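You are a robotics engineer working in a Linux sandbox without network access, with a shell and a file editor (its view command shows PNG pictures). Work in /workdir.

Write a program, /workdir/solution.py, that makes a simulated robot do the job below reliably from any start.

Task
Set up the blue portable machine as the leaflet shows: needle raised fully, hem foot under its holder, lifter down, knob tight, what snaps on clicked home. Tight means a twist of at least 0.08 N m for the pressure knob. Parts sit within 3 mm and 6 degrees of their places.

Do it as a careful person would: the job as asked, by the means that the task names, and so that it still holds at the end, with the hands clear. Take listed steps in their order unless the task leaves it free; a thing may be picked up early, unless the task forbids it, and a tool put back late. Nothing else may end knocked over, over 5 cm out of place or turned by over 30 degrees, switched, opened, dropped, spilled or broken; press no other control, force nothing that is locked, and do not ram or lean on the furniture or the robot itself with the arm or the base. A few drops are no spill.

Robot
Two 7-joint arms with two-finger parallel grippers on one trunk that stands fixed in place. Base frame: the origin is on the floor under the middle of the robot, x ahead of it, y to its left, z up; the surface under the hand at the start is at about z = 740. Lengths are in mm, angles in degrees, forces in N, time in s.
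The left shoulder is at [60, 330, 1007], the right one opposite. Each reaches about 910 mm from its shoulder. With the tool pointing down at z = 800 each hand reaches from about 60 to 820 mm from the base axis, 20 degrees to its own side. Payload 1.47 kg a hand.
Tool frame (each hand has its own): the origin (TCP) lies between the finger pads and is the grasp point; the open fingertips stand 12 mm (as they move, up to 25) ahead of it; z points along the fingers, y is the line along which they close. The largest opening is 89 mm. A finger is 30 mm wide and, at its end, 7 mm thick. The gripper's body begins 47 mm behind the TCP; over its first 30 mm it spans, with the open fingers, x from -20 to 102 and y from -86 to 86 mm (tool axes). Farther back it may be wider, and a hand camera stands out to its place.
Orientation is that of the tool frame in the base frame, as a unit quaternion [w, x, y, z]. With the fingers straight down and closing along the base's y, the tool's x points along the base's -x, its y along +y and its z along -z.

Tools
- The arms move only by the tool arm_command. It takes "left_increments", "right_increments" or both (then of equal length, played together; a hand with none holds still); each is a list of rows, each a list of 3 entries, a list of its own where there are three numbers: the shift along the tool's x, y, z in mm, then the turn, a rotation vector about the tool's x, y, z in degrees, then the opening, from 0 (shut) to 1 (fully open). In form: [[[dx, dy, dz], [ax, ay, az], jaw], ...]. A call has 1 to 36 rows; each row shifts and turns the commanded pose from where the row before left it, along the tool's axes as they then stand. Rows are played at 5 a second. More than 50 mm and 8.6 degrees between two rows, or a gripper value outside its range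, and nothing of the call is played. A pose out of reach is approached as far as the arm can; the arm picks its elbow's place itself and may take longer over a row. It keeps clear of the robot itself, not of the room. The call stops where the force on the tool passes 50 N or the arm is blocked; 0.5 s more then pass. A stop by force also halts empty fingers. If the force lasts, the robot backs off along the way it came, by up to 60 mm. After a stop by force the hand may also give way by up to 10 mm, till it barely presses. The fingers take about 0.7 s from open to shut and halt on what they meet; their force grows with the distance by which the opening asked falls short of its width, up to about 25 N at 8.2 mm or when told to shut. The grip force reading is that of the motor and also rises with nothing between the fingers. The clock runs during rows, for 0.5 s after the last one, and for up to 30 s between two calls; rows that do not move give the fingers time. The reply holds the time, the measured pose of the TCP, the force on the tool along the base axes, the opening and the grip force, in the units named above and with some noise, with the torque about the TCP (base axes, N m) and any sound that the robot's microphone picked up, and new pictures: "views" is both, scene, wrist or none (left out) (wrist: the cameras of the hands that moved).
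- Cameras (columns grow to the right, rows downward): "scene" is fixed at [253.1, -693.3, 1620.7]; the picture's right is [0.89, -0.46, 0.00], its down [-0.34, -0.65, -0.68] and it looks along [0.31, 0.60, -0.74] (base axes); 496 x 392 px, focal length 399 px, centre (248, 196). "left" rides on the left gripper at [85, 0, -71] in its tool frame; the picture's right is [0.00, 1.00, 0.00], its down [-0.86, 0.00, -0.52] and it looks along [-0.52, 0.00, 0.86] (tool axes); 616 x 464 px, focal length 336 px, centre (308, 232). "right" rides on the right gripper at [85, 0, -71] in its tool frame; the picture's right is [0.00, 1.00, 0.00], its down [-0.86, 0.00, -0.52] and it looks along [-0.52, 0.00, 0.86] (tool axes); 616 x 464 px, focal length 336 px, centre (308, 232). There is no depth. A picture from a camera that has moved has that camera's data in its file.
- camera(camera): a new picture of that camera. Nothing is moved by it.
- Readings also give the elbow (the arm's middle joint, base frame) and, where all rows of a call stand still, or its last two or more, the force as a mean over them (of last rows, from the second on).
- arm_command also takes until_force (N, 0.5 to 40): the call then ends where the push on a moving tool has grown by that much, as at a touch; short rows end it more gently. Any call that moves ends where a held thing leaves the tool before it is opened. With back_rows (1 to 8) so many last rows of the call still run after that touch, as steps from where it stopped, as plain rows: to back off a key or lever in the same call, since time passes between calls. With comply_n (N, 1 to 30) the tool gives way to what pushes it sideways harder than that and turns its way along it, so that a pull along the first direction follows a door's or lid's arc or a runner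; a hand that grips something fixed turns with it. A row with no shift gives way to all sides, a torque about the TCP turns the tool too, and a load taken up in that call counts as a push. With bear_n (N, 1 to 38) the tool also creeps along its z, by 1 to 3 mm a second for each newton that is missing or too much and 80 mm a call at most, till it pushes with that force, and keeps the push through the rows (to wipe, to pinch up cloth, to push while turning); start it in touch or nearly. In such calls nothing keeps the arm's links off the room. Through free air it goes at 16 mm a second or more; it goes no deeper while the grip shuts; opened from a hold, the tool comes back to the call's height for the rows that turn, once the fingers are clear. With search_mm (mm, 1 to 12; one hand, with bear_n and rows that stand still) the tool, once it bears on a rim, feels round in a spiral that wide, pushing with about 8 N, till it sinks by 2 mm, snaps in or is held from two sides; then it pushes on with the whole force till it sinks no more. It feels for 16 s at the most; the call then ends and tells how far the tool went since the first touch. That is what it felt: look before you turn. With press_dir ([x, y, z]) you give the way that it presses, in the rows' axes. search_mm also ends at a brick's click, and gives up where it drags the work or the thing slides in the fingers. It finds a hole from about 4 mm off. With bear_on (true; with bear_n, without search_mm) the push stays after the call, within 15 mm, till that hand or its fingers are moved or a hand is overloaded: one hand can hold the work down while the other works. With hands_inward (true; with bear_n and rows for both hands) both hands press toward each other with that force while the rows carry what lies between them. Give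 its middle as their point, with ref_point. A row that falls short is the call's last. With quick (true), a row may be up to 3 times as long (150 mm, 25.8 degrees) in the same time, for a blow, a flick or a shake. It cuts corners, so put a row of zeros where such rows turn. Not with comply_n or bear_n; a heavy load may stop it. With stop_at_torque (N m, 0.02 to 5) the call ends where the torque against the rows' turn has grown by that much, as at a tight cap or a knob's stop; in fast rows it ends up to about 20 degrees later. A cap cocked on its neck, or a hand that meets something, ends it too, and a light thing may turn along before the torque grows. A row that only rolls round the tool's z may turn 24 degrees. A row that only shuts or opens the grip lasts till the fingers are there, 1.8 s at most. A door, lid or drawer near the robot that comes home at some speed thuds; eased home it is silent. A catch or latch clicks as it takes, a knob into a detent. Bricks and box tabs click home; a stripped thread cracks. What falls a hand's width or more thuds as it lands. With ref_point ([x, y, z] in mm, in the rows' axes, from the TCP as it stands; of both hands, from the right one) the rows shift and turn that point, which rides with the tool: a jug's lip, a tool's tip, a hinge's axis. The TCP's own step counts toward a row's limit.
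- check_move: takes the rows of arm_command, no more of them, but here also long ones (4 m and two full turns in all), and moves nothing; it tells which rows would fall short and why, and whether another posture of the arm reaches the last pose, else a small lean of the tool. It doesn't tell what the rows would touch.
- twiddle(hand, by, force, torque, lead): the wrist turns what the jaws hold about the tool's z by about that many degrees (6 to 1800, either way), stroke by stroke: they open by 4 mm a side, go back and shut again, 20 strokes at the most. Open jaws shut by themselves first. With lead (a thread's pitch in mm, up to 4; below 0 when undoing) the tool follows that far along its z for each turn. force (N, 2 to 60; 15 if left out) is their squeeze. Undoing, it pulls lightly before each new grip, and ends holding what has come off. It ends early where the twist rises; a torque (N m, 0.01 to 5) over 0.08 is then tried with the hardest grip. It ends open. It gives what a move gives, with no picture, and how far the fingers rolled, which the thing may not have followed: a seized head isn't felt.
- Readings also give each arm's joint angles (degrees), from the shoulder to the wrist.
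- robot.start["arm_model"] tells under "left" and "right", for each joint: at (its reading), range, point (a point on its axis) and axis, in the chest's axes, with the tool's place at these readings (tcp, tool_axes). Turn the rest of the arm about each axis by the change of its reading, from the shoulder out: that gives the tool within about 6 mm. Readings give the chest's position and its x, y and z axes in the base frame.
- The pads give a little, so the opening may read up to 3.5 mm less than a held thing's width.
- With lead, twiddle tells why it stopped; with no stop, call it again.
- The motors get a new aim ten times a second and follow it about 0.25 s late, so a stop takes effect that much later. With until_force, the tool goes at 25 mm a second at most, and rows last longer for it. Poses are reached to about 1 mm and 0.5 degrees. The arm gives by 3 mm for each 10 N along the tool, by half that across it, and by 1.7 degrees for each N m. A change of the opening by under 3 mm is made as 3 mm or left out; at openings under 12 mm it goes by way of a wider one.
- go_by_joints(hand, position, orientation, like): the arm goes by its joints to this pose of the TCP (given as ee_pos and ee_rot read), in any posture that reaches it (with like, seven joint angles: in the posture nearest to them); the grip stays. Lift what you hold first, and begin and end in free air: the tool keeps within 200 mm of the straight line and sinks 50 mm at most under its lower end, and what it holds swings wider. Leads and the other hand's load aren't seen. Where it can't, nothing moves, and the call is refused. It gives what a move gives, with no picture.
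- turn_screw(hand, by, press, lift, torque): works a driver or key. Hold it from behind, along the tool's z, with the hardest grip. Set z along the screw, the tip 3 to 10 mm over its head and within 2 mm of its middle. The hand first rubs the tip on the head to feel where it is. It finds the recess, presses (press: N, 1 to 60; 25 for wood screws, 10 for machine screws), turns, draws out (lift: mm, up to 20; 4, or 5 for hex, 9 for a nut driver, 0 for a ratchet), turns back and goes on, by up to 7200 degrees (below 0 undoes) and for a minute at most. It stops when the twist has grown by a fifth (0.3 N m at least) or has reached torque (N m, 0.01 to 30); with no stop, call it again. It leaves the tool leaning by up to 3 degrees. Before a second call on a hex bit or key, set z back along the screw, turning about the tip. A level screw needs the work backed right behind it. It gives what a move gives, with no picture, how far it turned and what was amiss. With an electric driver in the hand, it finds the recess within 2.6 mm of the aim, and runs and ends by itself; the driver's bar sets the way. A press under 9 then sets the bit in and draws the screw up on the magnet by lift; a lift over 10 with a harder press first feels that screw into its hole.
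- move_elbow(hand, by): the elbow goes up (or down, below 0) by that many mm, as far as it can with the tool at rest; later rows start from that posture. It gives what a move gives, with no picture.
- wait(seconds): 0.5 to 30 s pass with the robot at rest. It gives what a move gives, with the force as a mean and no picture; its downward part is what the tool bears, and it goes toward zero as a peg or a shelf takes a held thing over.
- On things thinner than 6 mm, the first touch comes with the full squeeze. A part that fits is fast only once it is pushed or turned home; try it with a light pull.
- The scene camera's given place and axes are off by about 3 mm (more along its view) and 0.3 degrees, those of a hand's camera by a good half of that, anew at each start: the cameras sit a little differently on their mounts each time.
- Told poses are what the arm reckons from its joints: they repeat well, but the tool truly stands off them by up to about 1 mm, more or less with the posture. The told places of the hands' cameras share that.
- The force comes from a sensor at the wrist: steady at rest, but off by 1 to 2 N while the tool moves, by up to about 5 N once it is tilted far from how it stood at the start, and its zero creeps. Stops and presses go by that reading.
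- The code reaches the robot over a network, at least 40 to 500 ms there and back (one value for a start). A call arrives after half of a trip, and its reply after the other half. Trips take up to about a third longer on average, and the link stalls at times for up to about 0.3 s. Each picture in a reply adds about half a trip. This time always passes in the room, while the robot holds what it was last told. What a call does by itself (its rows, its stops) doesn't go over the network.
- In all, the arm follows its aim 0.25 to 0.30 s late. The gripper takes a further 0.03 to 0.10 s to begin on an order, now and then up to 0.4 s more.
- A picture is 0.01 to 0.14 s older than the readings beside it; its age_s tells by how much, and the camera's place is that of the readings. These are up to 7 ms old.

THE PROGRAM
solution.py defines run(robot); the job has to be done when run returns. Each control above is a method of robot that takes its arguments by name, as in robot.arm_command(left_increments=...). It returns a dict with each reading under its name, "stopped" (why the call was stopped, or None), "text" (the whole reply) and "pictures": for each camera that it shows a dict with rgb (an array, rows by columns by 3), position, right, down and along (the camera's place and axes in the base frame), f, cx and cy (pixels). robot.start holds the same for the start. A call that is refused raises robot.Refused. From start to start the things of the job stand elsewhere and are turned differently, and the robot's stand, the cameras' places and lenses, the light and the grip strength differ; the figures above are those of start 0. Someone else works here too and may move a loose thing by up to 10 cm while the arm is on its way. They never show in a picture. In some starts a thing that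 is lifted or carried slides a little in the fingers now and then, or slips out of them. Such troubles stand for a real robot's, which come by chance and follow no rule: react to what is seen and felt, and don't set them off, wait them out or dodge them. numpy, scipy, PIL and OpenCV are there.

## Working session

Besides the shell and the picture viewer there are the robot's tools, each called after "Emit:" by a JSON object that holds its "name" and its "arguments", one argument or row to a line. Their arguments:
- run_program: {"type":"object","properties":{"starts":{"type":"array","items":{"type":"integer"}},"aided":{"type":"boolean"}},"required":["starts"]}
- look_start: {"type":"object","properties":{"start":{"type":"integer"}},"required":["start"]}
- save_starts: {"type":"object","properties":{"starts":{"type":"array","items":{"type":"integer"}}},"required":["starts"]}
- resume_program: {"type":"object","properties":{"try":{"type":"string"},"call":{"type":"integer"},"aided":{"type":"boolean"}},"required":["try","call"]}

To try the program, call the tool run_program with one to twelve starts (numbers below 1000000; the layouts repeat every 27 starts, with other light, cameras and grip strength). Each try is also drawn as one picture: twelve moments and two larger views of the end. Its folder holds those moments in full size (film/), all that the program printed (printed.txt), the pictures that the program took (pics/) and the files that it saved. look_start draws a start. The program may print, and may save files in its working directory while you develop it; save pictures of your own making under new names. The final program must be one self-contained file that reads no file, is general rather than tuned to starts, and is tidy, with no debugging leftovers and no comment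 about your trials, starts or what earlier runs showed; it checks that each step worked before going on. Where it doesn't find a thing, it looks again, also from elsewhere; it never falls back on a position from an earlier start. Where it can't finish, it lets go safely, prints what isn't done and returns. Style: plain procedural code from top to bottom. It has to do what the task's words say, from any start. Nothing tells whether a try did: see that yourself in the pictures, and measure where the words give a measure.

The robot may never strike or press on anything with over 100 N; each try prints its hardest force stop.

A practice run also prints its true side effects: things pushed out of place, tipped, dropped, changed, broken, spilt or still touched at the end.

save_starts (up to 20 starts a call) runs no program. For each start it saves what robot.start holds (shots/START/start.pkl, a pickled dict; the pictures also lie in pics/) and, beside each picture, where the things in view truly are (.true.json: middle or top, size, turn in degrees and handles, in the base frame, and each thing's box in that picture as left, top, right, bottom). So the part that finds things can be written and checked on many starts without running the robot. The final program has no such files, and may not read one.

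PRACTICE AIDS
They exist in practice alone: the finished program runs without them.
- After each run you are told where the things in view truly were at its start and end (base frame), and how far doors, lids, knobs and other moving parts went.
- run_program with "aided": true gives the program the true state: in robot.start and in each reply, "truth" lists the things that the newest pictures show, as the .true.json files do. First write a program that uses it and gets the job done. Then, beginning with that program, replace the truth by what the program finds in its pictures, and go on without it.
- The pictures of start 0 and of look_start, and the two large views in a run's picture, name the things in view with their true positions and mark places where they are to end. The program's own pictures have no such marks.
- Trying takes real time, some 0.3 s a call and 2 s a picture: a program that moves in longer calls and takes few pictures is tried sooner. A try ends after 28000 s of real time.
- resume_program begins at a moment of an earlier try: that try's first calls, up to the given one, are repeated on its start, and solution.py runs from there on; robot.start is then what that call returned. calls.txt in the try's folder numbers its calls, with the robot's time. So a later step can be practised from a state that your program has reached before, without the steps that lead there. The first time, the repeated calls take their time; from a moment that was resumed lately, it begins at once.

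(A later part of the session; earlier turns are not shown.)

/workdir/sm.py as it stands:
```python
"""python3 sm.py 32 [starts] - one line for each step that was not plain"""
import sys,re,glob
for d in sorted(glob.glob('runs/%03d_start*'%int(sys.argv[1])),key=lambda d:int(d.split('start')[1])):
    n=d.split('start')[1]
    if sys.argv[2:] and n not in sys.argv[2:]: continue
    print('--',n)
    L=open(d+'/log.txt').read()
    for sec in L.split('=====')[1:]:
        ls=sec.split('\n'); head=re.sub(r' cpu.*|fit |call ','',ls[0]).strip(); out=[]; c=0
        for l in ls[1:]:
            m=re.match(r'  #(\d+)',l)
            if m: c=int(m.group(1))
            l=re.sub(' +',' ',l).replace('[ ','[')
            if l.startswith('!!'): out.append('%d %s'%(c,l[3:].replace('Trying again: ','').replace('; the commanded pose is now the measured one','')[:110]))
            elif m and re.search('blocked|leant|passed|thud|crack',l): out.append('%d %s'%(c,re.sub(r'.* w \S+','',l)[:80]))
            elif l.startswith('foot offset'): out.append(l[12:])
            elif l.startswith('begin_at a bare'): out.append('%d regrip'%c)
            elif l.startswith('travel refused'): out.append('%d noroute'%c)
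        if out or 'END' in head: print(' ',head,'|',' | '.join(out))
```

Emit:
{"name": "run_program", "arguments": {
  "starts": [0,1,2,3,5,8,9,10,13,14,15,16]
}}

```text
start 0: the program ran to its end; ended at 1205 s after 776 calls; force stops 0; side effects: none; picture: runs/032_start0/film.png
truly, at the start (base frame, mm): bobbin case middle [637.0, 330.0, 750.0], turned -69.0 degrees; wound bobbin middle [652.0, 260.0, 750.0], turned -69.0 degrees; bed extension middle [412.0, -81.0, 765.0], turned 164.0 degrees; rolled hem foot middle [566.0, 304.0, 758.0], turned -69.0 degrees; spool felt middle [559.0, -401.0, 754.0], turned -67.0 degrees; cotton reel middle [675.0, -353.0, 765.0], turned -67.0 degrees; spool felt middle [584.0, -461.0, 754.0], turned -67.0 degrees; cotton reel middle [700.0, -413.0, 765.0], turned -67.0 degrees; hook cover middle [853.0, 69.0, 746.0], turned -155.0 degrees; unwound bobbin middle [596.0, 239.0, 750.0], turned -69.0 degrees; pressure knob middle [707.0, 263.0, 752.0], turned -69.0 degrees; spool post middle [730.0, -330.0, 784.0], turned -67.0 degrees; spool cap middle [616.0, -377.0, 751.0], turned -67.0 degrees; spool post middle [749.0, -376.0, 784.0], turned -67.0 degrees; spool cap middle [641.0, -437.0, 751.0], turned -67.0 degrees; balance wheel middle [698.0, -239.0, 926.0], turned to -0.0 degrees (shut 0.0, open 200.0)
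truly, at the end (base frame, mm): bed extension middle [676.0, 106.0, 777.0], turned -90.0 degrees; rolled hem foot middle [689.0, 36.0, 805.0], turned -90.0 degrees; cotton reel middle [699.0, -82.0, 1018.0], turned -74.0 degrees; cotton reel middle [699.0, -136.0, 1018.0], turned -24.0 degrees; hook cover middle [643.0, 35.0, 804.0], turned -90.0 degrees; unwound bobbin middle [693.0, -185.0, 986.0], turned -80.0 degrees; pressure knob middle [699.0, 39.0, 988.0], turned -58.0 degrees; spool cap middle [699.0, -137.0, 1047.0], turned -29.0 degrees; spool cap middle [699.0, -83.0, 1047.0], turned -36.0 degrees; balance wheel middle [698.0, -239.0, 926.0], turned to 109.6 degrees (shut 0.0, open 200.0); portable machine middle [676.0, -46.0, 866.0], turned -90.0 degrees; hook parts tray middle [659.0, 300.0, 748.0], turned -69.0 degrees
truly, parts that move: balance wheel turns from 0 (shut) to 200 (open) degrees: -0 at the start, -0 to 109.6 on the way, 109.6 at the end; foot lifter turns from 0 (shut) to 50 (open) degrees: 0.1 at the start, 0.1 to 49.9 on the way, 49.9 at the end; needle rod slides from -1 (shut) to 21 (open) mm: -0 at the start, -0 to -0 on the way, -0 at the end; foot holder slides from 0 (shut) to 9 (open) mm: 0 at the start, 0 to 0.1 on the way, 0.1 at the end

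start 1: the program ran to its end; ended at 1248 s after 847 calls; force stops 0; side effects: none; picture: runs/032_start1/film.png
truly, at the start (base frame, mm): bobbin case middle [570.0, 382.0, 750.0], turned -111.0 degrees; wound bobbin middle [535.0, 320.0, 750.0], turned -111.0 degrees; bed extension middle [405.0, 31.0, 765.0], turned -92.0 degrees; rolled hem foot middle [500.0, 410.0, 758.0], turned -111.0 degrees; spool felt middle [578.0, -271.0, 754.0], turned -107.0 degrees; cotton reel middle [698.0, -307.0, 765.0], turned -107.0 degrees; spool felt middle [559.0, -333.0, 754.0], turned -107.0 degrees; cotton reel middle [679.0, -369.0, 765.0], turned -107.0 degrees; hook cover middle [623.0, 440.0, 753.0], turned -96.0 degrees; unwound bobbin middle [479.0, 342.0, 750.0], turned -111.0 degrees; pressure knob middle [577.0, 285.0, 752.0], turned -111.0 degrees; spool post middle [755.0, -324.0, 784.0], turned -107.0 degrees; spool cap middle [637.0, -289.0, 751.0], turned -107.0 degrees; spool post middle [741.0, -372.0, 784.0], turned -107.0 degrees; spool cap middle [619.0, -351.0, 751.0], turned -107.0 degrees; foot lifter middle [611.0, 23.0, 890.0], turned to 0.1 degrees (shut 0.0, open 50.0)
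truly, at the end (base frame, mm): bed extension middle [626.0, 156.0, 777.0], turned -90.0 degrees; rolled hem foot middle [500.0, 410.0, 758.0], turned -111.0 degrees; spool felt middle [648.0, -32.0, 996.0], turned -95.0 degrees; cotton reel middle [649.0, -32.0, 1019.0], turned -92.0 degrees; spool felt middle [649.0, -86.0, 995.0], turned -115.0 degrees; cotton reel middle [650.0, -87.0, 1018.0], turned -82.0 degrees; hook cover middle [593.0, 85.0, 804.0], turned -90.0 degrees; unwound bobbin middle [643.0, -135.0, 986.0], turned 167.0 degrees; pressure knob middle [649.0, 89.0, 988.0], turned -154.0 degrees; spool post middle [649.0, -87.0, 1017.0], turned -149.0 degrees; spool cap middle [649.0, -87.0, 1047.0], turned -88.0 degrees; spool post middle [649.0, -33.0, 1018.0], turned -110.0 degrees; spool cap middle [649.0, -33.0, 1048.0], turned -79.0 degrees; balance wheel middle [648.0, -189.0, 926.0], turned to 103.9 degrees (shut 0.0, open 200.0); hook parts tray middle [567.0, 345.0, 748.0], turned -111.0 degrees; foot lifter middle [611.0, 23.0, 890.0], turned to 0.3 degrees (shut 0.0, open 50.0)
truly, parts that move: foot lifter turns from 0 (shut) to 50 (open) degrees: 0.1 at the start, 0.1 to 0.3 on the way, 0.3 at the end; balance wheel turns from 0 (shut) to 200 (open) degrees: -0 at the start, -0 to 111.4 on the way, 103.9 at the end; needle rod slides from -1 (shut) to 21 (open) mm: -0 at the start, -0 to -0 on the way, -0 at the end; foot holder slides from 0 (shut) to 9 (open) mm: 0 at the start, 0 to 0.1 on the way, 0.1 at the end
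Trying again: stopped (left hand): the arm was blocked; the commanded pose is now the measured one
Trying again: stopped (left hand): the arm was blocked; the commanded pose is now the measured one
Trying again: stopped (left hand): the arm was blocked; the commanded pose is now the measured one
Trying again: stopped (left hand): the arm was blocked; the commanded pose is now the measured one
Trying again: the blue machine is not to be seen
Giving up: stopped (left hand): the arm was blocked; the commanded pose is now the measured one. Not done: hem foot, lifter.

start 2: the program ran to its end; ended at 2141 s after 1050 calls; force stops 0; side effects: none; picture: runs/032_start2/film.png
truly, at the start (base frame, mm): bobbin case middle [539.0, 267.0, 750.0], turned -56.0 degrees; wound bobbin middle [569.0, 203.0, 750.0], turned -56.0 degrees; bed extension middle [396.0, -153.0, 765.0], turned 109.0 degrees; rolled hem foot middle [475.0, 225.0, 758.0], turned -56.0 degrees; spool felt middle [529.0, -337.0, 754.0], turned -94.0 degrees; cotton reel middle [654.0, -346.0, 765.0], turned -94.0 degrees; spool felt middle [525.0, -402.0, 754.0], turned -94.0 degrees; cotton reel middle [649.0, -411.0, 765.0], turned -94.0 degrees; hook cover middle [421.0, 286.0, 752.0], turned 68.0 degrees; unwound bobbin middle [520.0, 169.0, 750.0], turned -56.0 degrees; pressure knob middle [622.0, 218.0, 752.0], turned -56.0 degrees; spool post middle [714.0, -350.0, 784.0], turned -94.0 degrees; spool cap middle [591.0, -341.0, 751.0], turned -94.0 degrees; spool post middle [710.0, -400.0, 784.0], turned -94.0 degrees; spool cap middle [587.0, -406.0, 751.0], turned -94.0 degrees; foot lifter middle [611.0, -77.0, 890.0], turned to 0.1 degrees (shut 0.0, open 50.0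)
truly, at the end (base frame, mm): bed extension middle [624.0, 56.0, 777.0], turned -89.0 degrees; spool felt middle [529.0, -337.0, 754.0], turned -94.0 degrees; cotton reel middle [654.0, -346.0, 765.0], turned -94.0 degrees; spool felt middle [525.0, -402.0, 754.0], turned -94.0 degrees; cotton reel middle [649.0, -410.0, 765.0], turned -94.0 degrees; hook cover middle [591.0, -15.0, 804.0], turned -89.0 degrees; unwound bobbin middle [643.0, -235.0, 986.0], turned -96.0 degrees; pressure knob middle [647.0, -10.0, 988.0], turned -72.0 degrees; spool post middle [648.0, -132.0, 1017.0], turned -114.0 degrees; spool cap middle [591.0, -341.0, 751.0], turned -94.0 degrees; spool post middle [517.0, -135.0, 746.0], turned -91.0 degrees; spool cap middle [586.0, -406.0, 751.0], turned -94.0 degrees; balance wheel middle [648.0, -289.0, 926.0], turned to -0.0 degrees (shut 0.0, open 200.0); foot lifter middle [609.0, -77.0, 890.0], turned to 0.3 degrees (shut 0.0, open 50.0); portable machine middle [625.0, -96.0, 866.0], turned -89.0 degrees; hook parts tray middle [566.0, 243.0, 748.0], turned -56.0 degrees
truly, parts that move: foot lifter turns from 0 (shut) to 50 (open) degrees: 0.1 at the start, 0.1 to 0.3 on the way, 0.3 at the end; balance wheel turns from 0 (shut) to 200 (open) degrees: -0 at the start, -0 to -0 on the way, -0 at the end; needle rod slides from -1 (shut) to 21 (open) mm: -0 at the start, -0 to -0 on the way, -0 at the end; foot holder slides from 0 (shut) to 9 (open) mm: 0 at the start, 0 to 0.1 on the way, 0.1 at the end
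Trying again: the hook cover does not go in
Trying again: the hook cover does not go in
Trying again: the hook cover does not go in
Trying again: the left spool post does not click
Trying again: the left spool post does not click
Trying again: the left spool post does not show in its place
Trying again: the right spool post is not to be seen
Trying again: the right spool post is not where it was seen
Trying again: the right spool post is not to be seen
Trying again: the right spool post is not to be seen
Trying again: the right spool post is not to be seen
Giving up: the right spool post is not to be seen. Not done: right spool post, left felt, right felt, red reel, yellow reel, left spool cap, right spool cap, needle, hem foot, lifter.

start 3: the program ran to its end; ended at 178 s after 105 calls; force stops 0; side effects: none; picture: runs/032_start3/film.png
truly, at the start (base frame, mm): bobbin case middle [602.0, 412.0, 750.0], turned -100.0 degrees; wound bobbin middle [580.0, 345.0, 750.0], turned -100.0 degrees; bed extension middle [522.0, 60.0, 765.0], turned -179.0 degrees; rolled hem foot middle [528.0, 426.0, 758.0], turned -100.0 degrees; spool felt middle [464.0, -245.0, 754.0], turned -73.0 degrees; cotton reel middle [583.0, -209.0, 765.0], turned -73.0 degrees; spool felt middle [482.0, -308.0, 754.0], turned -73.0 degrees; cotton reel middle [602.0, -272.0, 765.0], turned -73.0 degrees; hook cover middle [845.0, 75.0, 746.0], turned -141.0 degrees; unwound bobbin middle [521.0, 355.0, 750.0], turned -100.0 degrees; pressure knob middle [628.0, 319.0, 752.0], turned -100.0 degrees; spool post middle [641.0, -192.0, 784.0], turned -73.0 degrees; spool cap middle [523.0, -228.0, 751.0], turned -73.0 degrees; spool post middle [655.0, -240.0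, 784.0], turned -73.0 degrees; spool cap middle [542.0, -290.0, 751.0], turned -73.0 degrees; balance wheel middle [698.0, -140.0, 926.0], turned to -0.0 degrees (shut 0.0, open 200.0)
truly, at the end (base frame, mm): bed extension middle [522.0, 60.0, 765.0], turned -179.0 degrees; rolled hem foot middle [528.0, 426.0, 758.0], turned -100.0 degrees; spool felt middle [464.0, -245.0, 754.0], turned -73.0 degrees; cotton reel middle [583.0, -209.0, 765.0], turned -73.0 degrees; spool felt middle [482.0, -308.0, 754.0], turned -73.0 degrees; cotton reel middle [602.0, -272.0, 765.0], turned -73.0 degrees; hook cover middle [845.0, 75.0, 746.0], turned -141.0 degrees; unwound bobbin middle [521.0, 355.0, 750.0], turned -100.0 degrees; pressure knob middle [628.0, 319.0, 752.0], turned -100.0 degrees; spool post middle [641.0, -192.0, 784.0], turned -73.0 degrees; spool cap middle [523.0, -228.0, 751.0], turned -73.0 degrees; spool post middle [655.0, -240.0, 784.0], turned -73.0 degrees; spool cap middle [542.0, -290.0, 751.0], turned -73.0 degrees; balance wheel middle [698.0, -140.0, 926.0], turned to -0.0 degrees (shut 0.0, open 200.0); foot lifter middle [661.0, 73.0, 890.0], turned to 0.2 degrees (shut 0.0, open 50.0); spool parts tray middle [563.0, -263.0, 748.0], turned -73.0 degrees
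truly, parts that move: balance wheel turns from 0 (shut) to 200 (open) degrees: -0 at the start, -0 to -0 on the way, -0 at the end; foot lifter turns from 0 (shut) to 50 (open) degrees: 0.1 at the start, 0.1 to 0.2 on the way, 0.2 at the end; foot holder slides from 0 (shut) to 9 (open) mm: 0 at the start, 0 to 0 on the way, 0 at the end; needle rod slides from -1 (shut) to 21 (open) mm: -0 at the start, -0 to -0 on the way, -0 at the end
Trying again: no arm reaches the hook cover
Trying again: no arm reaches the hook cover
Trying again: no arm reaches the hook cover
Trying again: no arm reaches the hook cover
Trying again: no arm reaches the hook cover
Giving up: no arm reaches the hook cover. Not done: hook cover, bed extension, empty bobbin, pressure knob, left spool post, right spool post, left felt, right felt, red reel, yellow reel, left spool cap, right spool cap, needle, hem foot, lifter.

start 5: the program ran to its end; ended at 116 s after 65 calls; force stops 0; side effects: none; picture: runs/032_start5/film.png
truly, at the start (base frame, mm): bobbin case middle [595.0, 240.0, 750.0], turned -90.0 degrees; wound bobbin middle [585.0, 170.0, 750.0], turned -90.0 degrees; bed extension middle [807.0, -261.0, 765.0], turned 73.0 degrees; rolled hem foot middle [519.0, 241.0, 758.0], turned -90.0 degrees; spool felt middle [457.0, -457.0, 754.0], turned -65.0 degrees; cotton reel middle [570.0, -405.0, 765.0], turned -65.0 degrees; spool felt middle [484.0, -516.0, 754.0], turned -65.0 degrees; cotton reel middle [597.0, -464.0, 765.0], turned -65.0 degrees; hook cover middle [479.0, 357.0, 746.0], turned 36.0 degrees; unwound bobbin middle [525.0, 170.0, 750.0], turned -90.0 degrees; pressure knob middle [637.0, 153.0, 752.0], turned -90.0 degrees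; spool post middle [625.0, -380.0, 784.0], turned -65.0 degrees; spool cap middle [513.0, -431.0, 751.0], turned -65.0 degrees; spool post middle [646.0, -425.0, 784.0], turned -65.0 degrees; spool cap middle [540.0, -490.0, 751.0], turned -65.0 degrees; balance wheel middle [648.0, -289.0, 926.0], turned to -0.0 degrees (shut 0.0, open 200.0)
truly, at the end (base frame, mm): bobbin case middle [593.0, -15.0, 785.0], turned -38.0 degrees; wound bobbin middle [585.0, 170.0, 750.0], turned -90.0 degrees; bed extension middle [807.0, -261.0, 765.0], turned 73.0 degrees; rolled hem foot middle [519.0, 241.0, 758.0], turned -90.0 degrees; spool felt middle [457.0, -457.0, 754.0], turned -65.0 degrees; cotton reel middle [570.0, -405.0, 765.0], turned -65.0 degrees; spool felt middle [484.0, -516.0, 754.0], turned -65.0 degrees; cotton reel middle [597.0, -464.0, 765.0], turned -65.0 degrees; hook cover middle [479.0, 357.0, 746.0], turned 36.0 degrees; unwound bobbin middle [525.0, 170.0, 750.0], turned -90.0 degrees; pressure knob middle [637.0, 153.0, 752.0], turned -90.0 degrees; spool post middle [625.0, -380.0, 784.0], turned -65.0 degrees; spool cap middle [513.0, -431.0, 751.0], turned -65.0 degrees; spool post middle [646.0, -425.0, 784.0], turned -65.0 degrees; spool cap middle [540.0, -490.0, 751.0], turned -65.0 degrees; balance wheel middle [648.0, -289.0, 926.0], turned to -0.0 degrees (shut 0.0, open 200.0)
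truly, parts that move: balance wheel turns from 0 (shut) to 200 (open) degrees: -0 at the start, -0 to -0 on the way, -0 at the end; foot lifter turns from 0 (shut) to 50 (open) degrees: 0.1 at the start, 0.1 to 0.3 on the way, 0.3 at the end; foot holder slides from 0 (shut) to 9 (open) mm: 0 at the start, 0 to 0.1 on the way, 0.1 at the end; needle rod slides from -1 (shut) to 21 (open) mm: -0 at the start, -0 to -0 on the way, -0 at the end
Trying again: no arm reaches the place of the bobbin case
Trying again: no arm reaches the place of the bobbin case
Trying again: no arm reaches the place of the bobbin case
Trying again: no arm reaches the place of the bobbin case
Trying again: no arm reaches the place of the bobbin case
Giving up: no arm reaches the place of the bobbin case. Not done: bobbin case, wound bobbin, hook cover, bed extension, empty bobbin, pressure knob, left spool post, right spool post, left felt, right felt, red reel, yellow reel, left spool cap, right spool cap, needle, hem foot, lifter.

start 8: the program ran to its end; ended at 1542 s after 958 calls; force stops 0; side effects: none; picture: runs/032_start8/film.png
truly, at the start (base frame, mm): bobbin case middle [615.0, 352.0, 750.0], turned -73.0 degrees; wound bobbin middle [626.0, 282.0, 750.0], turned -73.0 degrees; bed extension middle [411.0, 33.0, 765.0], turned -44.0 degrees; rolled hem foot middle [543.0, 331.0, 758.0], turned -73.0 degrees; spool felt middle [569.0, -252.0, 754.0], turned -102.0 degrees; cotton reel middle [692.0, -277.0, 765.0], turned -102.0 degrees; spool felt middle [556.0, -315.0, 754.0], turned -102.0 degrees; cotton reel middle [679.0, -341.0, 765.0], turned -102.0 degrees; hook cover middle [483.0, 393.0, 752.0], turned 174.0 degrees; unwound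 bobbin middle [569.0, 264.0, 750.0], turned -73.0 degrees; pressure knob middle [681.0, 281.0, 752.0], turned -73.0 degrees; spool post middle [751.0, -289.0, 784.0], turned -102.0 degrees; spool cap middle [630.0, -264.0, 751.0], turned -102.0 degrees; spool post middle [741.0, -338.0, 784.0], turned -102.0 degrees; spool cap middle [617.0, -328.0, 751.0], turned -102.0 degrees; brass bush middle [555.0, -677.0, 749.0], turned -90.0 degrees
truly, at the end (base frame, mm): bed extension middle [676.0, 156.0, 777.0], turned -90.0 degrees; rolled hem foot middle [689.0, 88.0, 805.0], turned -89.0 degrees; cotton reel middle [700.0, -33.0, 1018.0], turned 164.0 degrees; cotton reel middle [700.0, -87.0, 1018.0], turned -80.0 degrees; hook cover middle [643.0, 85.0, 804.0], turned -90.0 degrees; unwound bobbin middle [693.0, -135.0, 986.0], turned -133.0 degrees; pressure knob middle [699.0, 89.0, 988.0], turned -56.0 degrees; spool cap middle [699.0, -87.0, 1047.0], turned -87.0 degrees; spool cap middle [699.0, -33.0, 1047.0], turned -61.0 degrees; balance wheel middle [698.0, -189.0, 926.0], turned to 108.3 degrees (shut 0.0, open 200.0); hook parts tray middle [636.0, 320.0, 748.0], turned -73.0 degrees; spool parts tray middle [649.0, -314.0, 748.0], turned -102.0 degrees
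truly, parts that move: balance wheel turns from 0 (shut) to 200 (open) degrees: -0 at the start, -0 to 116.3 on the way, 108.3 at the end; foot lifter turns from 0 (shut) to 50 (open) degrees: 0.1 at the start, 0.1 to 37 on the way, 36.3 at the end; needle rod slides from -1 (shut) to 21 (open) mm: -0 at the start, -0 to -0 on the way, -0 at the end; foot holder slides from 0 (shut) to 9 (open) mm: 0 at the start, 0 to 6.6 on the way, 6.5 at the end
Trying again: stopped (right hand): the held thing left the tool; the commanded pose is now the measured one
Trying again: something is in the way under the holder
Trying again: the lifter does not go all the way down
Trying again: the lifter does not go all the way down
Trying again: the lifter does not go all the way down
Trying again: the lifter does not go all the way down
Trying again: the lifter does not go all the way down
Giving up: the lifter does not go all the way down. Not done: lifter.

start 9: the program ran to its end; ended at 843 s after 522 calls; force stops 0; side effects: none; picture: runs/032_start9/film.png
truly, at the start (base frame, mm): bobbin case middle [578.0, 432.0, 750.0], turned -104.0 degrees; wound bobbin middle [552.0, 367.0, 750.0], turned -104.0 degrees; bed extension middle [453.0, 119.0, 765.0], turned 158.0 degrees; rolled hem foot middle [505.0, 451.0, 758.0], turned -104.0 degrees; spool felt middle [531.0, -228.0, 754.0], turned -94.0 degrees; cotton reel middle [656.0, -238.0, 765.0], turned -94.0 degrees; spool felt middle [526.0, -293.0, 754.0], turned -94.0 degrees; cotton reel middle [651.0, -302.0, 765.0], turned -94.0 degrees; hook cover middle [715.0, 449.0, 757.0], turned -141.0 degrees; unwound bobbin middle [494.0, 381.0, 750.0], turned -104.0 degrees; pressure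 knob middle [598.0, 338.0, 752.0], turned -104.0 degrees; spool post middle [716.0, -242.0, 784.0], turned -94.0 degrees; spool cap middle [593.0, -233.0, 751.0], turned -94.0 degrees; spool post middle [712.0, -292.0, 784.0], turned -94.0 degrees; spool cap middle [588.0, -298.0, 751.0], turned -94.0 degrees; brass bush middle [555.0, -627.0, 749.0], turned -90.0 degrees
truly, at the end (base frame, mm): bed extension middle [676.0, 207.0, 777.0], turned -90.0 degrees; rolled hem foot middle [506.0, 452.0, 758.0], turned -104.0 degrees; spool felt middle [531.0, -228.0, 754.0], turned -94.0 degrees; cotton reel middle [656.0, -238.0, 765.0], turned -94.0 degrees; spool felt middle [526.0, -293.0, 754.0], turned -94.0 degrees; cotton reel middle [651.0, -303.0, 765.0], turned -94.0 degrees; hook cover middle [643.0, 135.0, 804.0], turned -90.0 degrees; unwound bobbin middle [693.0, -85.0, 986.0], turned -175.0 degrees; pressure knob middle [699.0, 139.0, 988.0], turned -137.0 degrees; spool post middle [716.0, -242.0, 784.0], turned -94.0 degrees; spool cap middle [593.0, -233.0, 751.0], turned -94.0 degrees; spool post middle [711.0, 24.0, 991.0], turned -62.0 degrees; spool cap middle [588.0, -298.0, 751.0], turned -94.0 degrees; balance wheel middle [698.0, -139.0, 926.0], turned to -0.0 degrees (shut 0.0, open 200.0); foot lifter middle [661.0, 74.0, 890.0], turned to 0.3 degrees (shut 0.0, open 50.0); hook parts tray middle [580.0, 396.0, 748.0], turned -104.0 degrees
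truly, parts that move: balance wheel turns from 0 (shut) to 200 (open) degrees: -0 at the start, -0 to -0 on the way, -0 at the end; foot lifter turns from 0 (shut) to 50 (open) degrees: 0.1 at the start, 0.1 to 0.7 on the way, 0.3 at the end; needle rod slides from -1 (shut) to 21 (open) mm: -0 at the start, -0 to -0 on the way, -0 at the end
Trying again: stopped in row 2 (right hand): the arm was blocked; the commanded pose is now the measured one
Trying again: stopped in row 3 (right hand): the arm was blocked; the commanded pose is now the measured one
Trying again: the left spool post does not click
Trying again: the left spool post does not click
Trying again: the left spool post does not click
Giving up: the left spool post does not click. Not done: left spool post, right spool post, left felt, right felt, red reel, yellow reel, left spool cap, right spool cap, needle, hem foot, lifter.

start 10: the program ran to its end; ended at 256 s after 143 calls; force stops 0; side effects: none; picture: runs/032_start10/film.png
truly, at the start (base frame, mm): bobbin case middle [549.0, 313.0, 750.0], turned -83.0 degrees; wound bobbin middle [547.0, 243.0, 750.0], turned -83.0 degrees; bed extension middle [427.0, -97.0, 765.0], turned -177.0 degrees; rolled hem foot middle [473.0, 305.0, 758.0], turned -83.0 degrees; spool felt middle [586.0, -315.0, 754.0], turned -105.0 degrees; cotton reel middle [706.0, -348.0, 765.0], turned -105.0 degrees; spool felt middle [569.0, -377.0, 754.0], turned -105.0 degrees; cotton reel middle [689.0, -410.0, 765.0], turned -105.0 degrees; hook cover middle [827.0, 82.0, 746.0], turned -67.0 degrees; unwound bobbin middle [488.0, 235.0, 750.0], turned -83.0 degrees; pressure knob middle [601.0, 232.0, 752.0], turned -83.0 degrees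; spool post middle [764.0, -364.0, 784.0], turned -105.0 degrees; spool cap middle [646.0, -331.0, 751.0], turned -105.0 degrees; spool post middle [751.0, -412.0, 784.0], turned -105.0 degrees; spool cap middle [628.0, -394.0, 751.0], turned -105.0 degrees; foot lifter middle [611.0, -27.0, 890.0], turned to 0.1 degrees (shut 0.0, open 50.0)
truly, at the end (base frame, mm): bobbin case middle [592.0, 35.0, 785.0], turned -51.0 degrees; wound bobbin middle [592.0, 35.0, 788.0], turned -105.0 degrees; bed extension middle [427.0, -97.0, 765.0], turned -177.0 degrees; rolled hem foot middle [473.0, 305.0, 758.0], turned -83.0 degrees; spool felt middle [586.0, -315.0, 754.0], turned -105.0 degrees; cotton reel middle [706.0, -348.0, 765.0], turned -105.0 degrees; spool felt middle [569.0, -377.0, 754.0], turned -105.0 degrees; cotton reel middle [689.0, -410.0, 765.0], turned -105.0 degrees; hook cover middle [474.0, 22.0, 746.0], turned -146.0 degrees; unwound bobbin middle [488.0, 235.0, 750.0], turned -83.0 degrees; pressure knob middle [601.0, 232.0, 752.0], turned -83.0 degrees; spool post middle [764.0, -364.0, 784.0], turned -105.0 degrees; spool cap middle [646.0, -331.0, 751.0], turned -105.0 degrees; spool post middle [751.0, -412.0, 784.0], turned -105.0 degrees; spool cap middle [628.0, -394.0, 751.0], turned -105.0 degrees; balance wheel middle [648.0, -240.0, 926.0], turned to -0.0 degrees (shut 0.0, open 200.0)
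truly, parts that move: foot lifter turns from 0 (shut) to 50 (open) degrees: 0.1 at the start, 0.1 to 0.2 on the way, 0.2 at the end; balance wheel turns from 0 (shut) to 200 (open) degrees: -0 at the start, -0 to -0 on the way, -0 at the end; needle rod slides from -1 (shut) to 21 (open) mm: -0 at the start, -0 to -0 on the way, -0 at the end; foot holder slides from 0 (shut) to 9 (open) mm: 0 at the start, 0 to 0 on the way, 0 at the end
Trying again: the part does not show between the fingers as it should
Trying again: the part does not show between the fingers as it should
Trying again: the part does not show between the fingers as it should
Trying again: the part does not show between the fingers as it should
Trying again: the part does not show between the fingers as it should
Giving up: the hook cover is not where it was seen. Not done: hook cover, bed extension, empty bobbin, pressure knob, left spool post, right spool post, left felt, right felt, red reel, yellow reel, left spool cap, right spool cap, needle, hem foot, lifter.

start 13: the program ran to its end; ended at 1581 s after 851 calls; force stops 0; side effects: none; picture: runs/032_start13/film.png
truly, at the start (base frame, mm): bobbin case middle [666.0, 360.0, 750.0], turned -93.0 degrees; wound bobbin middle [653.0, 290.0, 750.0], turned -93.0 degrees; bed extension middle [472.0, 3.0, 765.0], turned -73.0 degrees; rolled hem foot middle [591.0, 365.0, 758.0], turned -93.0 degrees; spool felt middle [542.0, -288.0, 754.0], turned -77.0 degrees; cotton reel middle [664.0, -260.0, 765.0], turned -77.0 degrees; spool felt middle [557.0, -352.0, 754.0], turned -77.0 degrees; cotton reel middle [678.0, -323.0, 765.0], turned -77.0 degrees; hook cover middle [544.0, 273.0, 756.0], turned 84.0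 degrees; unwound bobbin middle [593.0, 294.0, 750.0], turned -93.0 degrees; pressure knob middle [704.0, 271.0, 752.0], turned -93.0 degrees; spool post middle [722.0, -246.0, 784.0], turned -77.0 degrees; spool cap middle [602.0, -274.0, 751.0], turned -77.0 degrees; spool post middle [733.0, -295.0, 784.0], turned -77.0 degrees; spool cap middle [617.0, -338.0, 751.0], turned -77.0 degrees; balance wheel middle [698.0, -190.0, 926.0], turned to -0.0 degrees (shut 0.0, open 200.0)
truly, at the end (base frame, mm): bed extension middle [677.0, 156.0, 777.0], turned -90.0 degrees; rolled hem foot middle [596.0, 110.0, 742.0], turned -1.0 degrees; cotton reel middle [700.0, -33.0, 1018.0], turned -84.0 degrees; cotton reel middle [700.0, -88.0, 1018.0], turned -42.0 degrees; hook cover middle [643.0, 85.0, 804.0], turned -90.0 degrees; unwound bobbin middle [693.0, -135.0, 986.0], turned -109.0 degrees; pressure knob middle [699.0, 89.0, 988.0], turned -79.0 degrees; spool cap middle [699.0, -87.0, 1047.0], turned -50.0 degrees; spool cap middle [699.0, -33.0, 1047.0], turned -36.0 degrees; foot lifter middle [661.0, 23.0, 889.0], turned to 0.7 degrees (shut 0.0, open 50.0); foot holder middle [700.0, 85.0, 841.0], slid to 0.1 (shut 0.0, open 9.0); portable machine middle [676.0, 4.0, 866.0], turned -90.0 degrees; hook parts tray middle [675.0, 324.0, 748.0], turned -93.0 degrees; balance wheel middle [698.0, -190.0, 926.0], turned to 112.2 degrees (shut 0.0, open 200.0); spool parts tray middle [640.0, -312.0, 748.0], turned -77.0 degrees
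truly, parts that move: balance wheel turns from 0 (shut) to 200 (open) degrees: -0 at the start, -0 to 112.2 on the way, 112.2 at the end; foot lifter turns from 0 (shut) to 50 (open) degrees: 0.1 at the start, 0.1 to 0.8 on the way, 0.7 at the end; needle rod slides from -1 (shut) to 21 (open) mm: -0 at the start, -0 to -0 on the way, -0 at the end; foot holder slides from 0 (shut) to 9 (open) mm: 0.1 at the start, 0.1 to 0.1 on the way, 0.1 at the end
Trying again: the hook cover does not go in
Trying again: something is in the way under the holder
Trying again: something is in the way under the holder
Trying again: something is in the way under the holder
Trying again: something is in the way under the holder
Trying again: something is in the way under the holder
Giving up: something is in the way under the holder. Not done: hem foot, lifter.
While clearing the hands: stopped (left hand): the held thing left the tool; the commanded pose is now the measured one

start 14: the program ran to its end; ended at 1317 s after 867 calls; force stops 0; side effects: none; picture: runs/032_start14/film.png
truly, at the start (base frame, mm): bobbin case middle [651.0, 357.0, 750.0], turned -94.0 degrees; wound bobbin middle [637.0, 288.0, 750.0], turned -94.0 degrees; bed extension middle [860.0, 41.0, 765.0], turned 27.0 degrees; rolled hem foot middle [576.0, 363.0, 758.0], turned -94.0 degrees; spool felt middle [598.0, -303.0, 754.0], turned -90.0 degrees; cotton reel middle [723.0, -303.0, 765.0], turned -90.0 degrees; spool felt middle [598.0, -368.0, 754.0], turned -90.0 degrees; cotton reel middle [723.0, -368.0, 765.0], turned -90.0 degrees; hook cover middle [433.0, 210.0, 746.0], turned -164.0 degrees; unwound bobbin middle [577.0, 292.0, 750.0], turned -94.0 degrees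; pressure knob middle [687.0, 268.0, 752.0], turned -94.0 degrees; spool post middle [783.0, -303.0, 784.0], turned -90.0 degrees; spool cap middle [660.0, -303.0, 751.0], turned -90.0 degrees; spool post middle [783.0, -353.0, 784.0], turned -90.0 degrees; spool cap middle [660.0, -368.0, 751.0], turned -90.0 degrees; brass bush middle [555.0, -677.0, 749.0], turned -90.0 degrees
truly, at the end (base frame, mm): bed extension middle [677.0, 156.0, 777.0], turned -90.0 degrees; rolled hem foot middle [695.0, 91.0, 805.0], turned -74.0 degrees; spool felt middle [699.0, -33.0, 995.0], turned -92.0 degrees; cotton reel middle [701.0, -33.0, 1018.0], turned 178.0 degrees; spool felt middle [700.0, -87.0, 994.0], turned -89.0 degrees; cotton reel middle [701.0, -87.0, 1018.0], turned -55.0 degrees; hook cover middle [643.0, 85.0, 804.0], turned -90.0 degrees; unwound bobbin middle [694.0, -135.0, 986.0], turned -109.0 degrees; pressure knob middle [699.0, 89.0, 988.0], turned -79.0 degrees; spool cap middle [700.0, -87.0, 1047.0], turned -71.0 degrees; spool cap middle [700.0, -33.0, 1047.0], turned -61.0 degrees; balance wheel middle [699.0, -189.0, 926.0], turned to 112.2 degrees (shut 0.0, open 200.0); hook parts tray middle [659.0, 322.0, 748.0], turned -94.0 degrees
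truly, parts that move: balance wheel turns from 0 (shut) to 200 (open) degrees: -0 at the start, -0 to 115.4 on the way, 112.2 at the end; foot lifter turns from 0 (shut) to 50 (open) degrees: 0.1 at the start, 0.1 to 50 on the way, 50 at the end; needle rod slides from -1 (shut) to 21 (open) mm: -0 at the start, -0 to 19.7 on the way, 19.7 at the end; foot holder slides from 0 (shut) to 9 (open) mm: 0 at the start, 0 to 0.2 on the way, 0.1 at the end
Trying again: stopped (left hand): the held thing left the tool; the commanded pose is now the measured one

start 15: the program ran to its end; ended at 1103 s after 596 calls; force stops 0; side effects: none; picture: runs/032_start15/film.png
truly, at the start (base frame, mm): bobbin case middle [512.0, 460.0, 750.0], turned -79.0 degrees; wound bobbin middle [515.0, 389.0, 750.0], turned -79.0 degrees; bed extension middle [443.0, 189.0, 765.0], turned 142.0 degrees; rolled hem foot middle [438.0, 447.0, 758.0], turned -79.0 degrees; spool felt middle [477.0, -171.0, 754.0], turned -82.0 degrees; cotton reel middle [601.0, -155.0, 765.0], turned -82.0 degrees; spool felt middle [485.0, -236.0, 754.0], turned -82.0 degrees; cotton reel middle [609.0, -219.0, 765.0], turned -82.0 degrees; hook cover middle [637.0, 476.0, 757.0], turned -161.0 degrees; unwound bobbin middle [456.0, 378.0, 750.0], turned -79.0 degrees; pressure knob middle [570.0, 382.0, 752.0], turned -79.0 degrees; spool post middle [660.0, -147.0, 784.0], turned -82.0 degrees; spool cap middle [538.0, -163.0, 751.0], turned -82.0 degrees; spool post middle [667.0, -196.0, 784.0], turned -82.0 degrees; spool cap middle [547.0, -228.0, 751.0], turned -82.0 degrees; balance wheel middle [648.0, -89.0, 926.0], turned to -0.0 degrees (shut 0.0, open 200.0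)
truly, at the end (base frame, mm): bed extension middle [626.0, 256.0, 777.0], turned -90.0 degrees; rolled hem foot middle [438.0, 447.0, 758.0], turned -79.0 degrees; spool felt middle [477.0, -171.0, 754.0], turned -83.0 degrees; cotton reel middle [601.0, -155.0, 765.0], turned -83.0 degrees; spool felt middle [485.0, -236.0, 754.0], turned -83.0 degrees; cotton reel middle [609.0, -219.0, 765.0], turned -83.0 degrees; hook cover middle [593.0, 185.0, 804.0], turned -90.0 degrees; unwound bobbin middle [643.0, -35.0, 986.0], turned -167.0 degrees; pressure knob middle [649.0, 189.0, 988.0], turned -124.0 degrees; spool post middle [660.0, -147.0, 784.0], turned -83.0 degrees; spool cap middle [538.0, -163.0, 751.0], turned -83.0 degrees; spool post middle [649.0, 67.0, 1017.0], turned -62.0 degrees; spool cap middle [547.0, -228.0, 751.0], turned -83.0 degrees; foot lifter middle [611.0, 124.0, 890.0], turned to 0.3 degrees (shut 0.0, open 50.0); balance wheel middle [648.0, -89.0, 926.0], turned to -0.0 degrees (shut 0.0, open 200.0); hook parts tray middle [529.0, 427.0, 748.0], turned -79.0 degrees
truly, parts that move: balance wheel turns from 0 (shut) to 200 (open) degrees: -0 at the start, -0 to -0 on the way, -0 at the end; foot lifter turns from 0 (shut) to 50 (open) degrees: 0.1 at the start, 0.1 to 0.3 on the way, 0.3 at the end; needle rod slides from -1 (shut) to 21 (open) mm: -0 at the start, -0 to -0 on the way, -0 at the end; foot holder slides from 0 (shut) to 9 (open) mm: 0 at the start, 0 to 0 on the way, 0 at the end
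Trying again: the right spool post is not where it was seen
Trying again: the right spool post is not where it was seen
Trying again: the right spool post is not where it was seen
Trying again: the right spool post is not where it was seen
Trying again: the right spool post is not where it was seen
Giving up: the right spool post is not where it was seen. Not done: right spool post, left felt, right felt, red reel, yellow reel, left spool cap, right spool cap, needle, hem foot, lifter.

start 16: the program ran to its end; ended at 1376 s after 829 calls; force stops 0; side effects: none; picture: runs/032_start16/film.png
truly, at the start (base frame, mm): bobbin case middle [608.0, 327.0, 750.0], turned -74.0 degrees; wound bobbin middle [618.0, 257.0, 750.0], turned -74.0 degrees; bed extension middle [502.0, -144.0, 765.0], turned 127.0 degrees; rolled hem foot middle [535.0, 307.0, 758.0], turned -74.0 degrees; spool felt middle [496.0, -294.0, 754.0], turned -103.0 degrees; cotton reel middle [618.0, -323.0, 765.0], turned -103.0 degrees; spool felt middle [481.0, -357.0, 754.0], turned -103.0 degrees; cotton reel middle [603.0, -386.0, 765.0], turned -103.0 degrees; hook cover middle [490.0, 33.0, 746.0], turned 96.0 degrees; unwound bobbin middle [560.0, 240.0, 750.0], turned -74.0 degrees; pressure knob middle [672.0, 254.0, 752.0], turned -74.0 degrees; spool post middle [676.0, -336.0, 784.0], turned -103.0 degrees; spool cap middle [557.0, -308.0, 751.0], turned -103.0 degrees; spool post middle [665.0, -385.0, 784.0], turned -103.0 degrees; spool cap middle [542.0, -372.0, 751.0], turned -103.0 degrees; balance wheel middle [698.0, -239.0, 926.0], turned to -0.0 degrees (shut 0.0, open 200.0)
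truly, at the end (base frame, mm): bed extension middle [676.0, 106.0, 777.0], turned -90.0 degrees; rolled hem foot middle [689.0, 36.0, 805.0], turned -90.0 degrees; spool felt middle [699.0, -83.0, 994.0], turned -173.0 degrees; cotton reel middle [699.0, -82.0, 1018.0], turned -82.0 degrees; spool felt middle [699.0, -136.0, 995.0], turned -98.0 degrees; cotton reel middle [700.0, -137.0, 1018.0], turned -45.0 degrees; hook cover middle [642.0, 35.0, 804.0], turned -90.0 degrees; unwound bobbin middle [693.0, -185.0, 986.0], turned -137.0 degrees; pressure knob middle [699.0, 39.0, 988.0], turned -122.0 degrees; spool cap middle [699.0, -137.0, 1047.0], turned -141.0 degrees; spool cap middle [699.0, -83.0, 1047.0], turned -47.0 degrees; balance wheel middle [698.0, -239.0, 926.0], turned to 108.3 degrees (shut 0.0, open 200.0); spool parts tray middle [573.0, -358.0, 748.0], turned -103.0 degrees; hook parts tray middle [627.0, 296.0, 748.0], turned -74.0 degrees; portable machine middle [676.0, -46.0, 866.0], turned -90.0 degrees
truly, parts that move: balance wheel turns from 0 (shut) to 200 (open) degrees: -0 at the start, -0 to 108.3 on the way, 108.3 at the end; foot lifter turns from 0 (shut) to 50 (open) degrees: 0.1 at the start, 0.1 to 49.9 on the way, 49.9 at the end; foot holder slides from 0 (shut) to 9 (open) mm: 0 at the start, 0 to 0.1 on the way, 0.1 at the end; needle rod slides from -1 (shut) to 21 (open) mm: -0 at the start, -0 to -0 on the way, -0 at the end
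```

```bash
cd /workdir; python3 sm.py 32 | cut -c1-420
```

```text
-- 0
  hem foot 717 t 1125 | [-1. -1. 0. 0. 0. 0.]
  END t 1205 | 
-- 1
  hem foot 736 t 1108 | 740  the left forearm leant on something, up to 21 N | stopped (left hand): the arm  | 740 stopped (left hand): the arm was blocked | 762  the left forearm leant on something, up to 26 N | stopped (left hand): the arm  | 762 stopped (left hand): the arm was blocked | 783  the left forearm leant on something, up to 21 N | stopped (left hand): the arm  | 783 stopped (left hand): the arm was bloc
  END t 1248 | 
-- 2
  hook cover 93 t 131 | 140 the hook cover does not go in | 158 the hook cover does not go in | 176 the hook cover does not go in
  left spool post 439 t 792 | 482  heard: thud | 502 the left spool post does not click | 520 the left spool post does not click | 538 the left spool post does not show in its place
  right spool post 584 t 1003 | 668 the right spool post is not to be seen | 712 the right spool post is not where it was seen | 796 the right spool post is not to be seen | 879 the right spool post is not to be seen | 962 the right spool post is not to be seen | 1045 Giving up: the right spool post is not to be seen. Not done: right spool post, left felt, right felt, red reel
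  END t 2141 | 
-- 3
  hook cover 89 t 137 | 104 no arm reaches the hook cover | 104 no arm reaches the hook cover | 104 no arm reaches the hook cover | 104 no arm reaches the hook cover | 104 no arm reaches the hook cover | 104 Giving up: no arm reaches the hook cover. Not done: hook cover, bed extension, empty bobbin, pressure knob, le
  END t 178 | 
-- 5
  bobbin case 24 t 46 | 62 no arm reaches the place of the bobbin case | 62 no arm reaches the place of the bobbin case | 62 no arm reaches the place of the bobbin case | 62 no arm reaches the place of the bobbin case | 62 no arm reaches the place of the bobbin case | 62 Giving up: no arm reaches the place of the bobbin case. Not done: bobbin case, wound bobbin, hook cover, bed e
  END t 116 | 
-- 8
  hook cover 93 t 137 | 118 regrip
  hem foot 738 t 1198 | 757 stopped (right hand): the held thing left the tool | 794 regrip | 835 something is in the way under the holder | [0. 1.5 0. 0. 0. 0. ] | [0. 2. 0. 0. 0. 0.] | [0. 2.5 0. 0. 0. 2. ]
  lower_lifter  874 t 1406 | 891 the lifter does not go all the way down | 903 the lifter does not go all the way down | 915 the lifter does not go all the way down | 927 the lifter does not go all the way down | 939 the lifter does not go all the way down | 951 Giving up: the lifter does not go all the way down. Not done: lifter.
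  END t 1542 | 
-- 9
  left spool post 371 t 638 | 404  stopped in row 2 (right hand): the arm was blocked | 407 stopped in row 2 (right hand): the arm was blocked | 423  stopped in row 3 (right hand): the arm was blocked | 425 stopped in row 3 (right hand): the arm was blocked | 464 the left spool post does not click | 482 the left spool post does not click | 500 the left spool post does not click | 518 Giving up: the left spool post do
  END t 843 | 
-- 10
  hook cover 91 t 161 | 114 the part does not show between the fingers as it should | 116 the part does not show between the fingers as it should | 118 the part does not show between the fingers as it should | 120 the part does not show between the fingers as it should | 122 the part does not show between the fingers as it should | 129 regrip | 142 Giving up: the hook cover is not where it was seen. Not done: hook co
  END t 256 | 
-- 13
  hook cover 91 t 152 | 133 the hook cover does not go in
  hem foot 744 t 1424 | 779 something is in the way under the holder | 789 something is in the way under the holder | 801 something is in the way under the holder | 813 something is in the way under the holder | 825 something is in the way under the holder | 837 Giving up: something is in the way under the holder. Not done: hem foot, lifter. | 839  heard: thud | stopped (left hand): the held thing left the tool | 839
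  END t 1580 | 
-- 14
  hook cover 88 t 117 | 109  heard: thud | stopped (left hand): the held thing left the tool | 109 stopped (left hand): the held thing left the tool
  bed extension 155 t 211 | 186 regrip
  hem foot 785 t 1214 | [-0.5 2.5 0. 0. 0. 2. ] | [-2. 0. 0. 0. 0. 0.]
  END t 1316 | 
-- 15
  right spool post 419 t 711 | 481 the right spool post is not where it was seen | 493 the right spool post is not where it was seen | 556 the right spool post is not where it was seen | 568 the right spool post is not where it was seen | 580 the right spool post is not where it was seen | 592 Giving up: the right spool post is not where it was seen. Not done: right spool post, left felt, right felt, r
  END t 1102 | 
-- 16
  hook cover 87 t 138 | 111 regrip
  bed extension 158 t 238 | 181 regrip
  hem foot 769 t 1292 | [-0.5 1. 0. 0. 0. 0. ]
  END t 1376 | 
```

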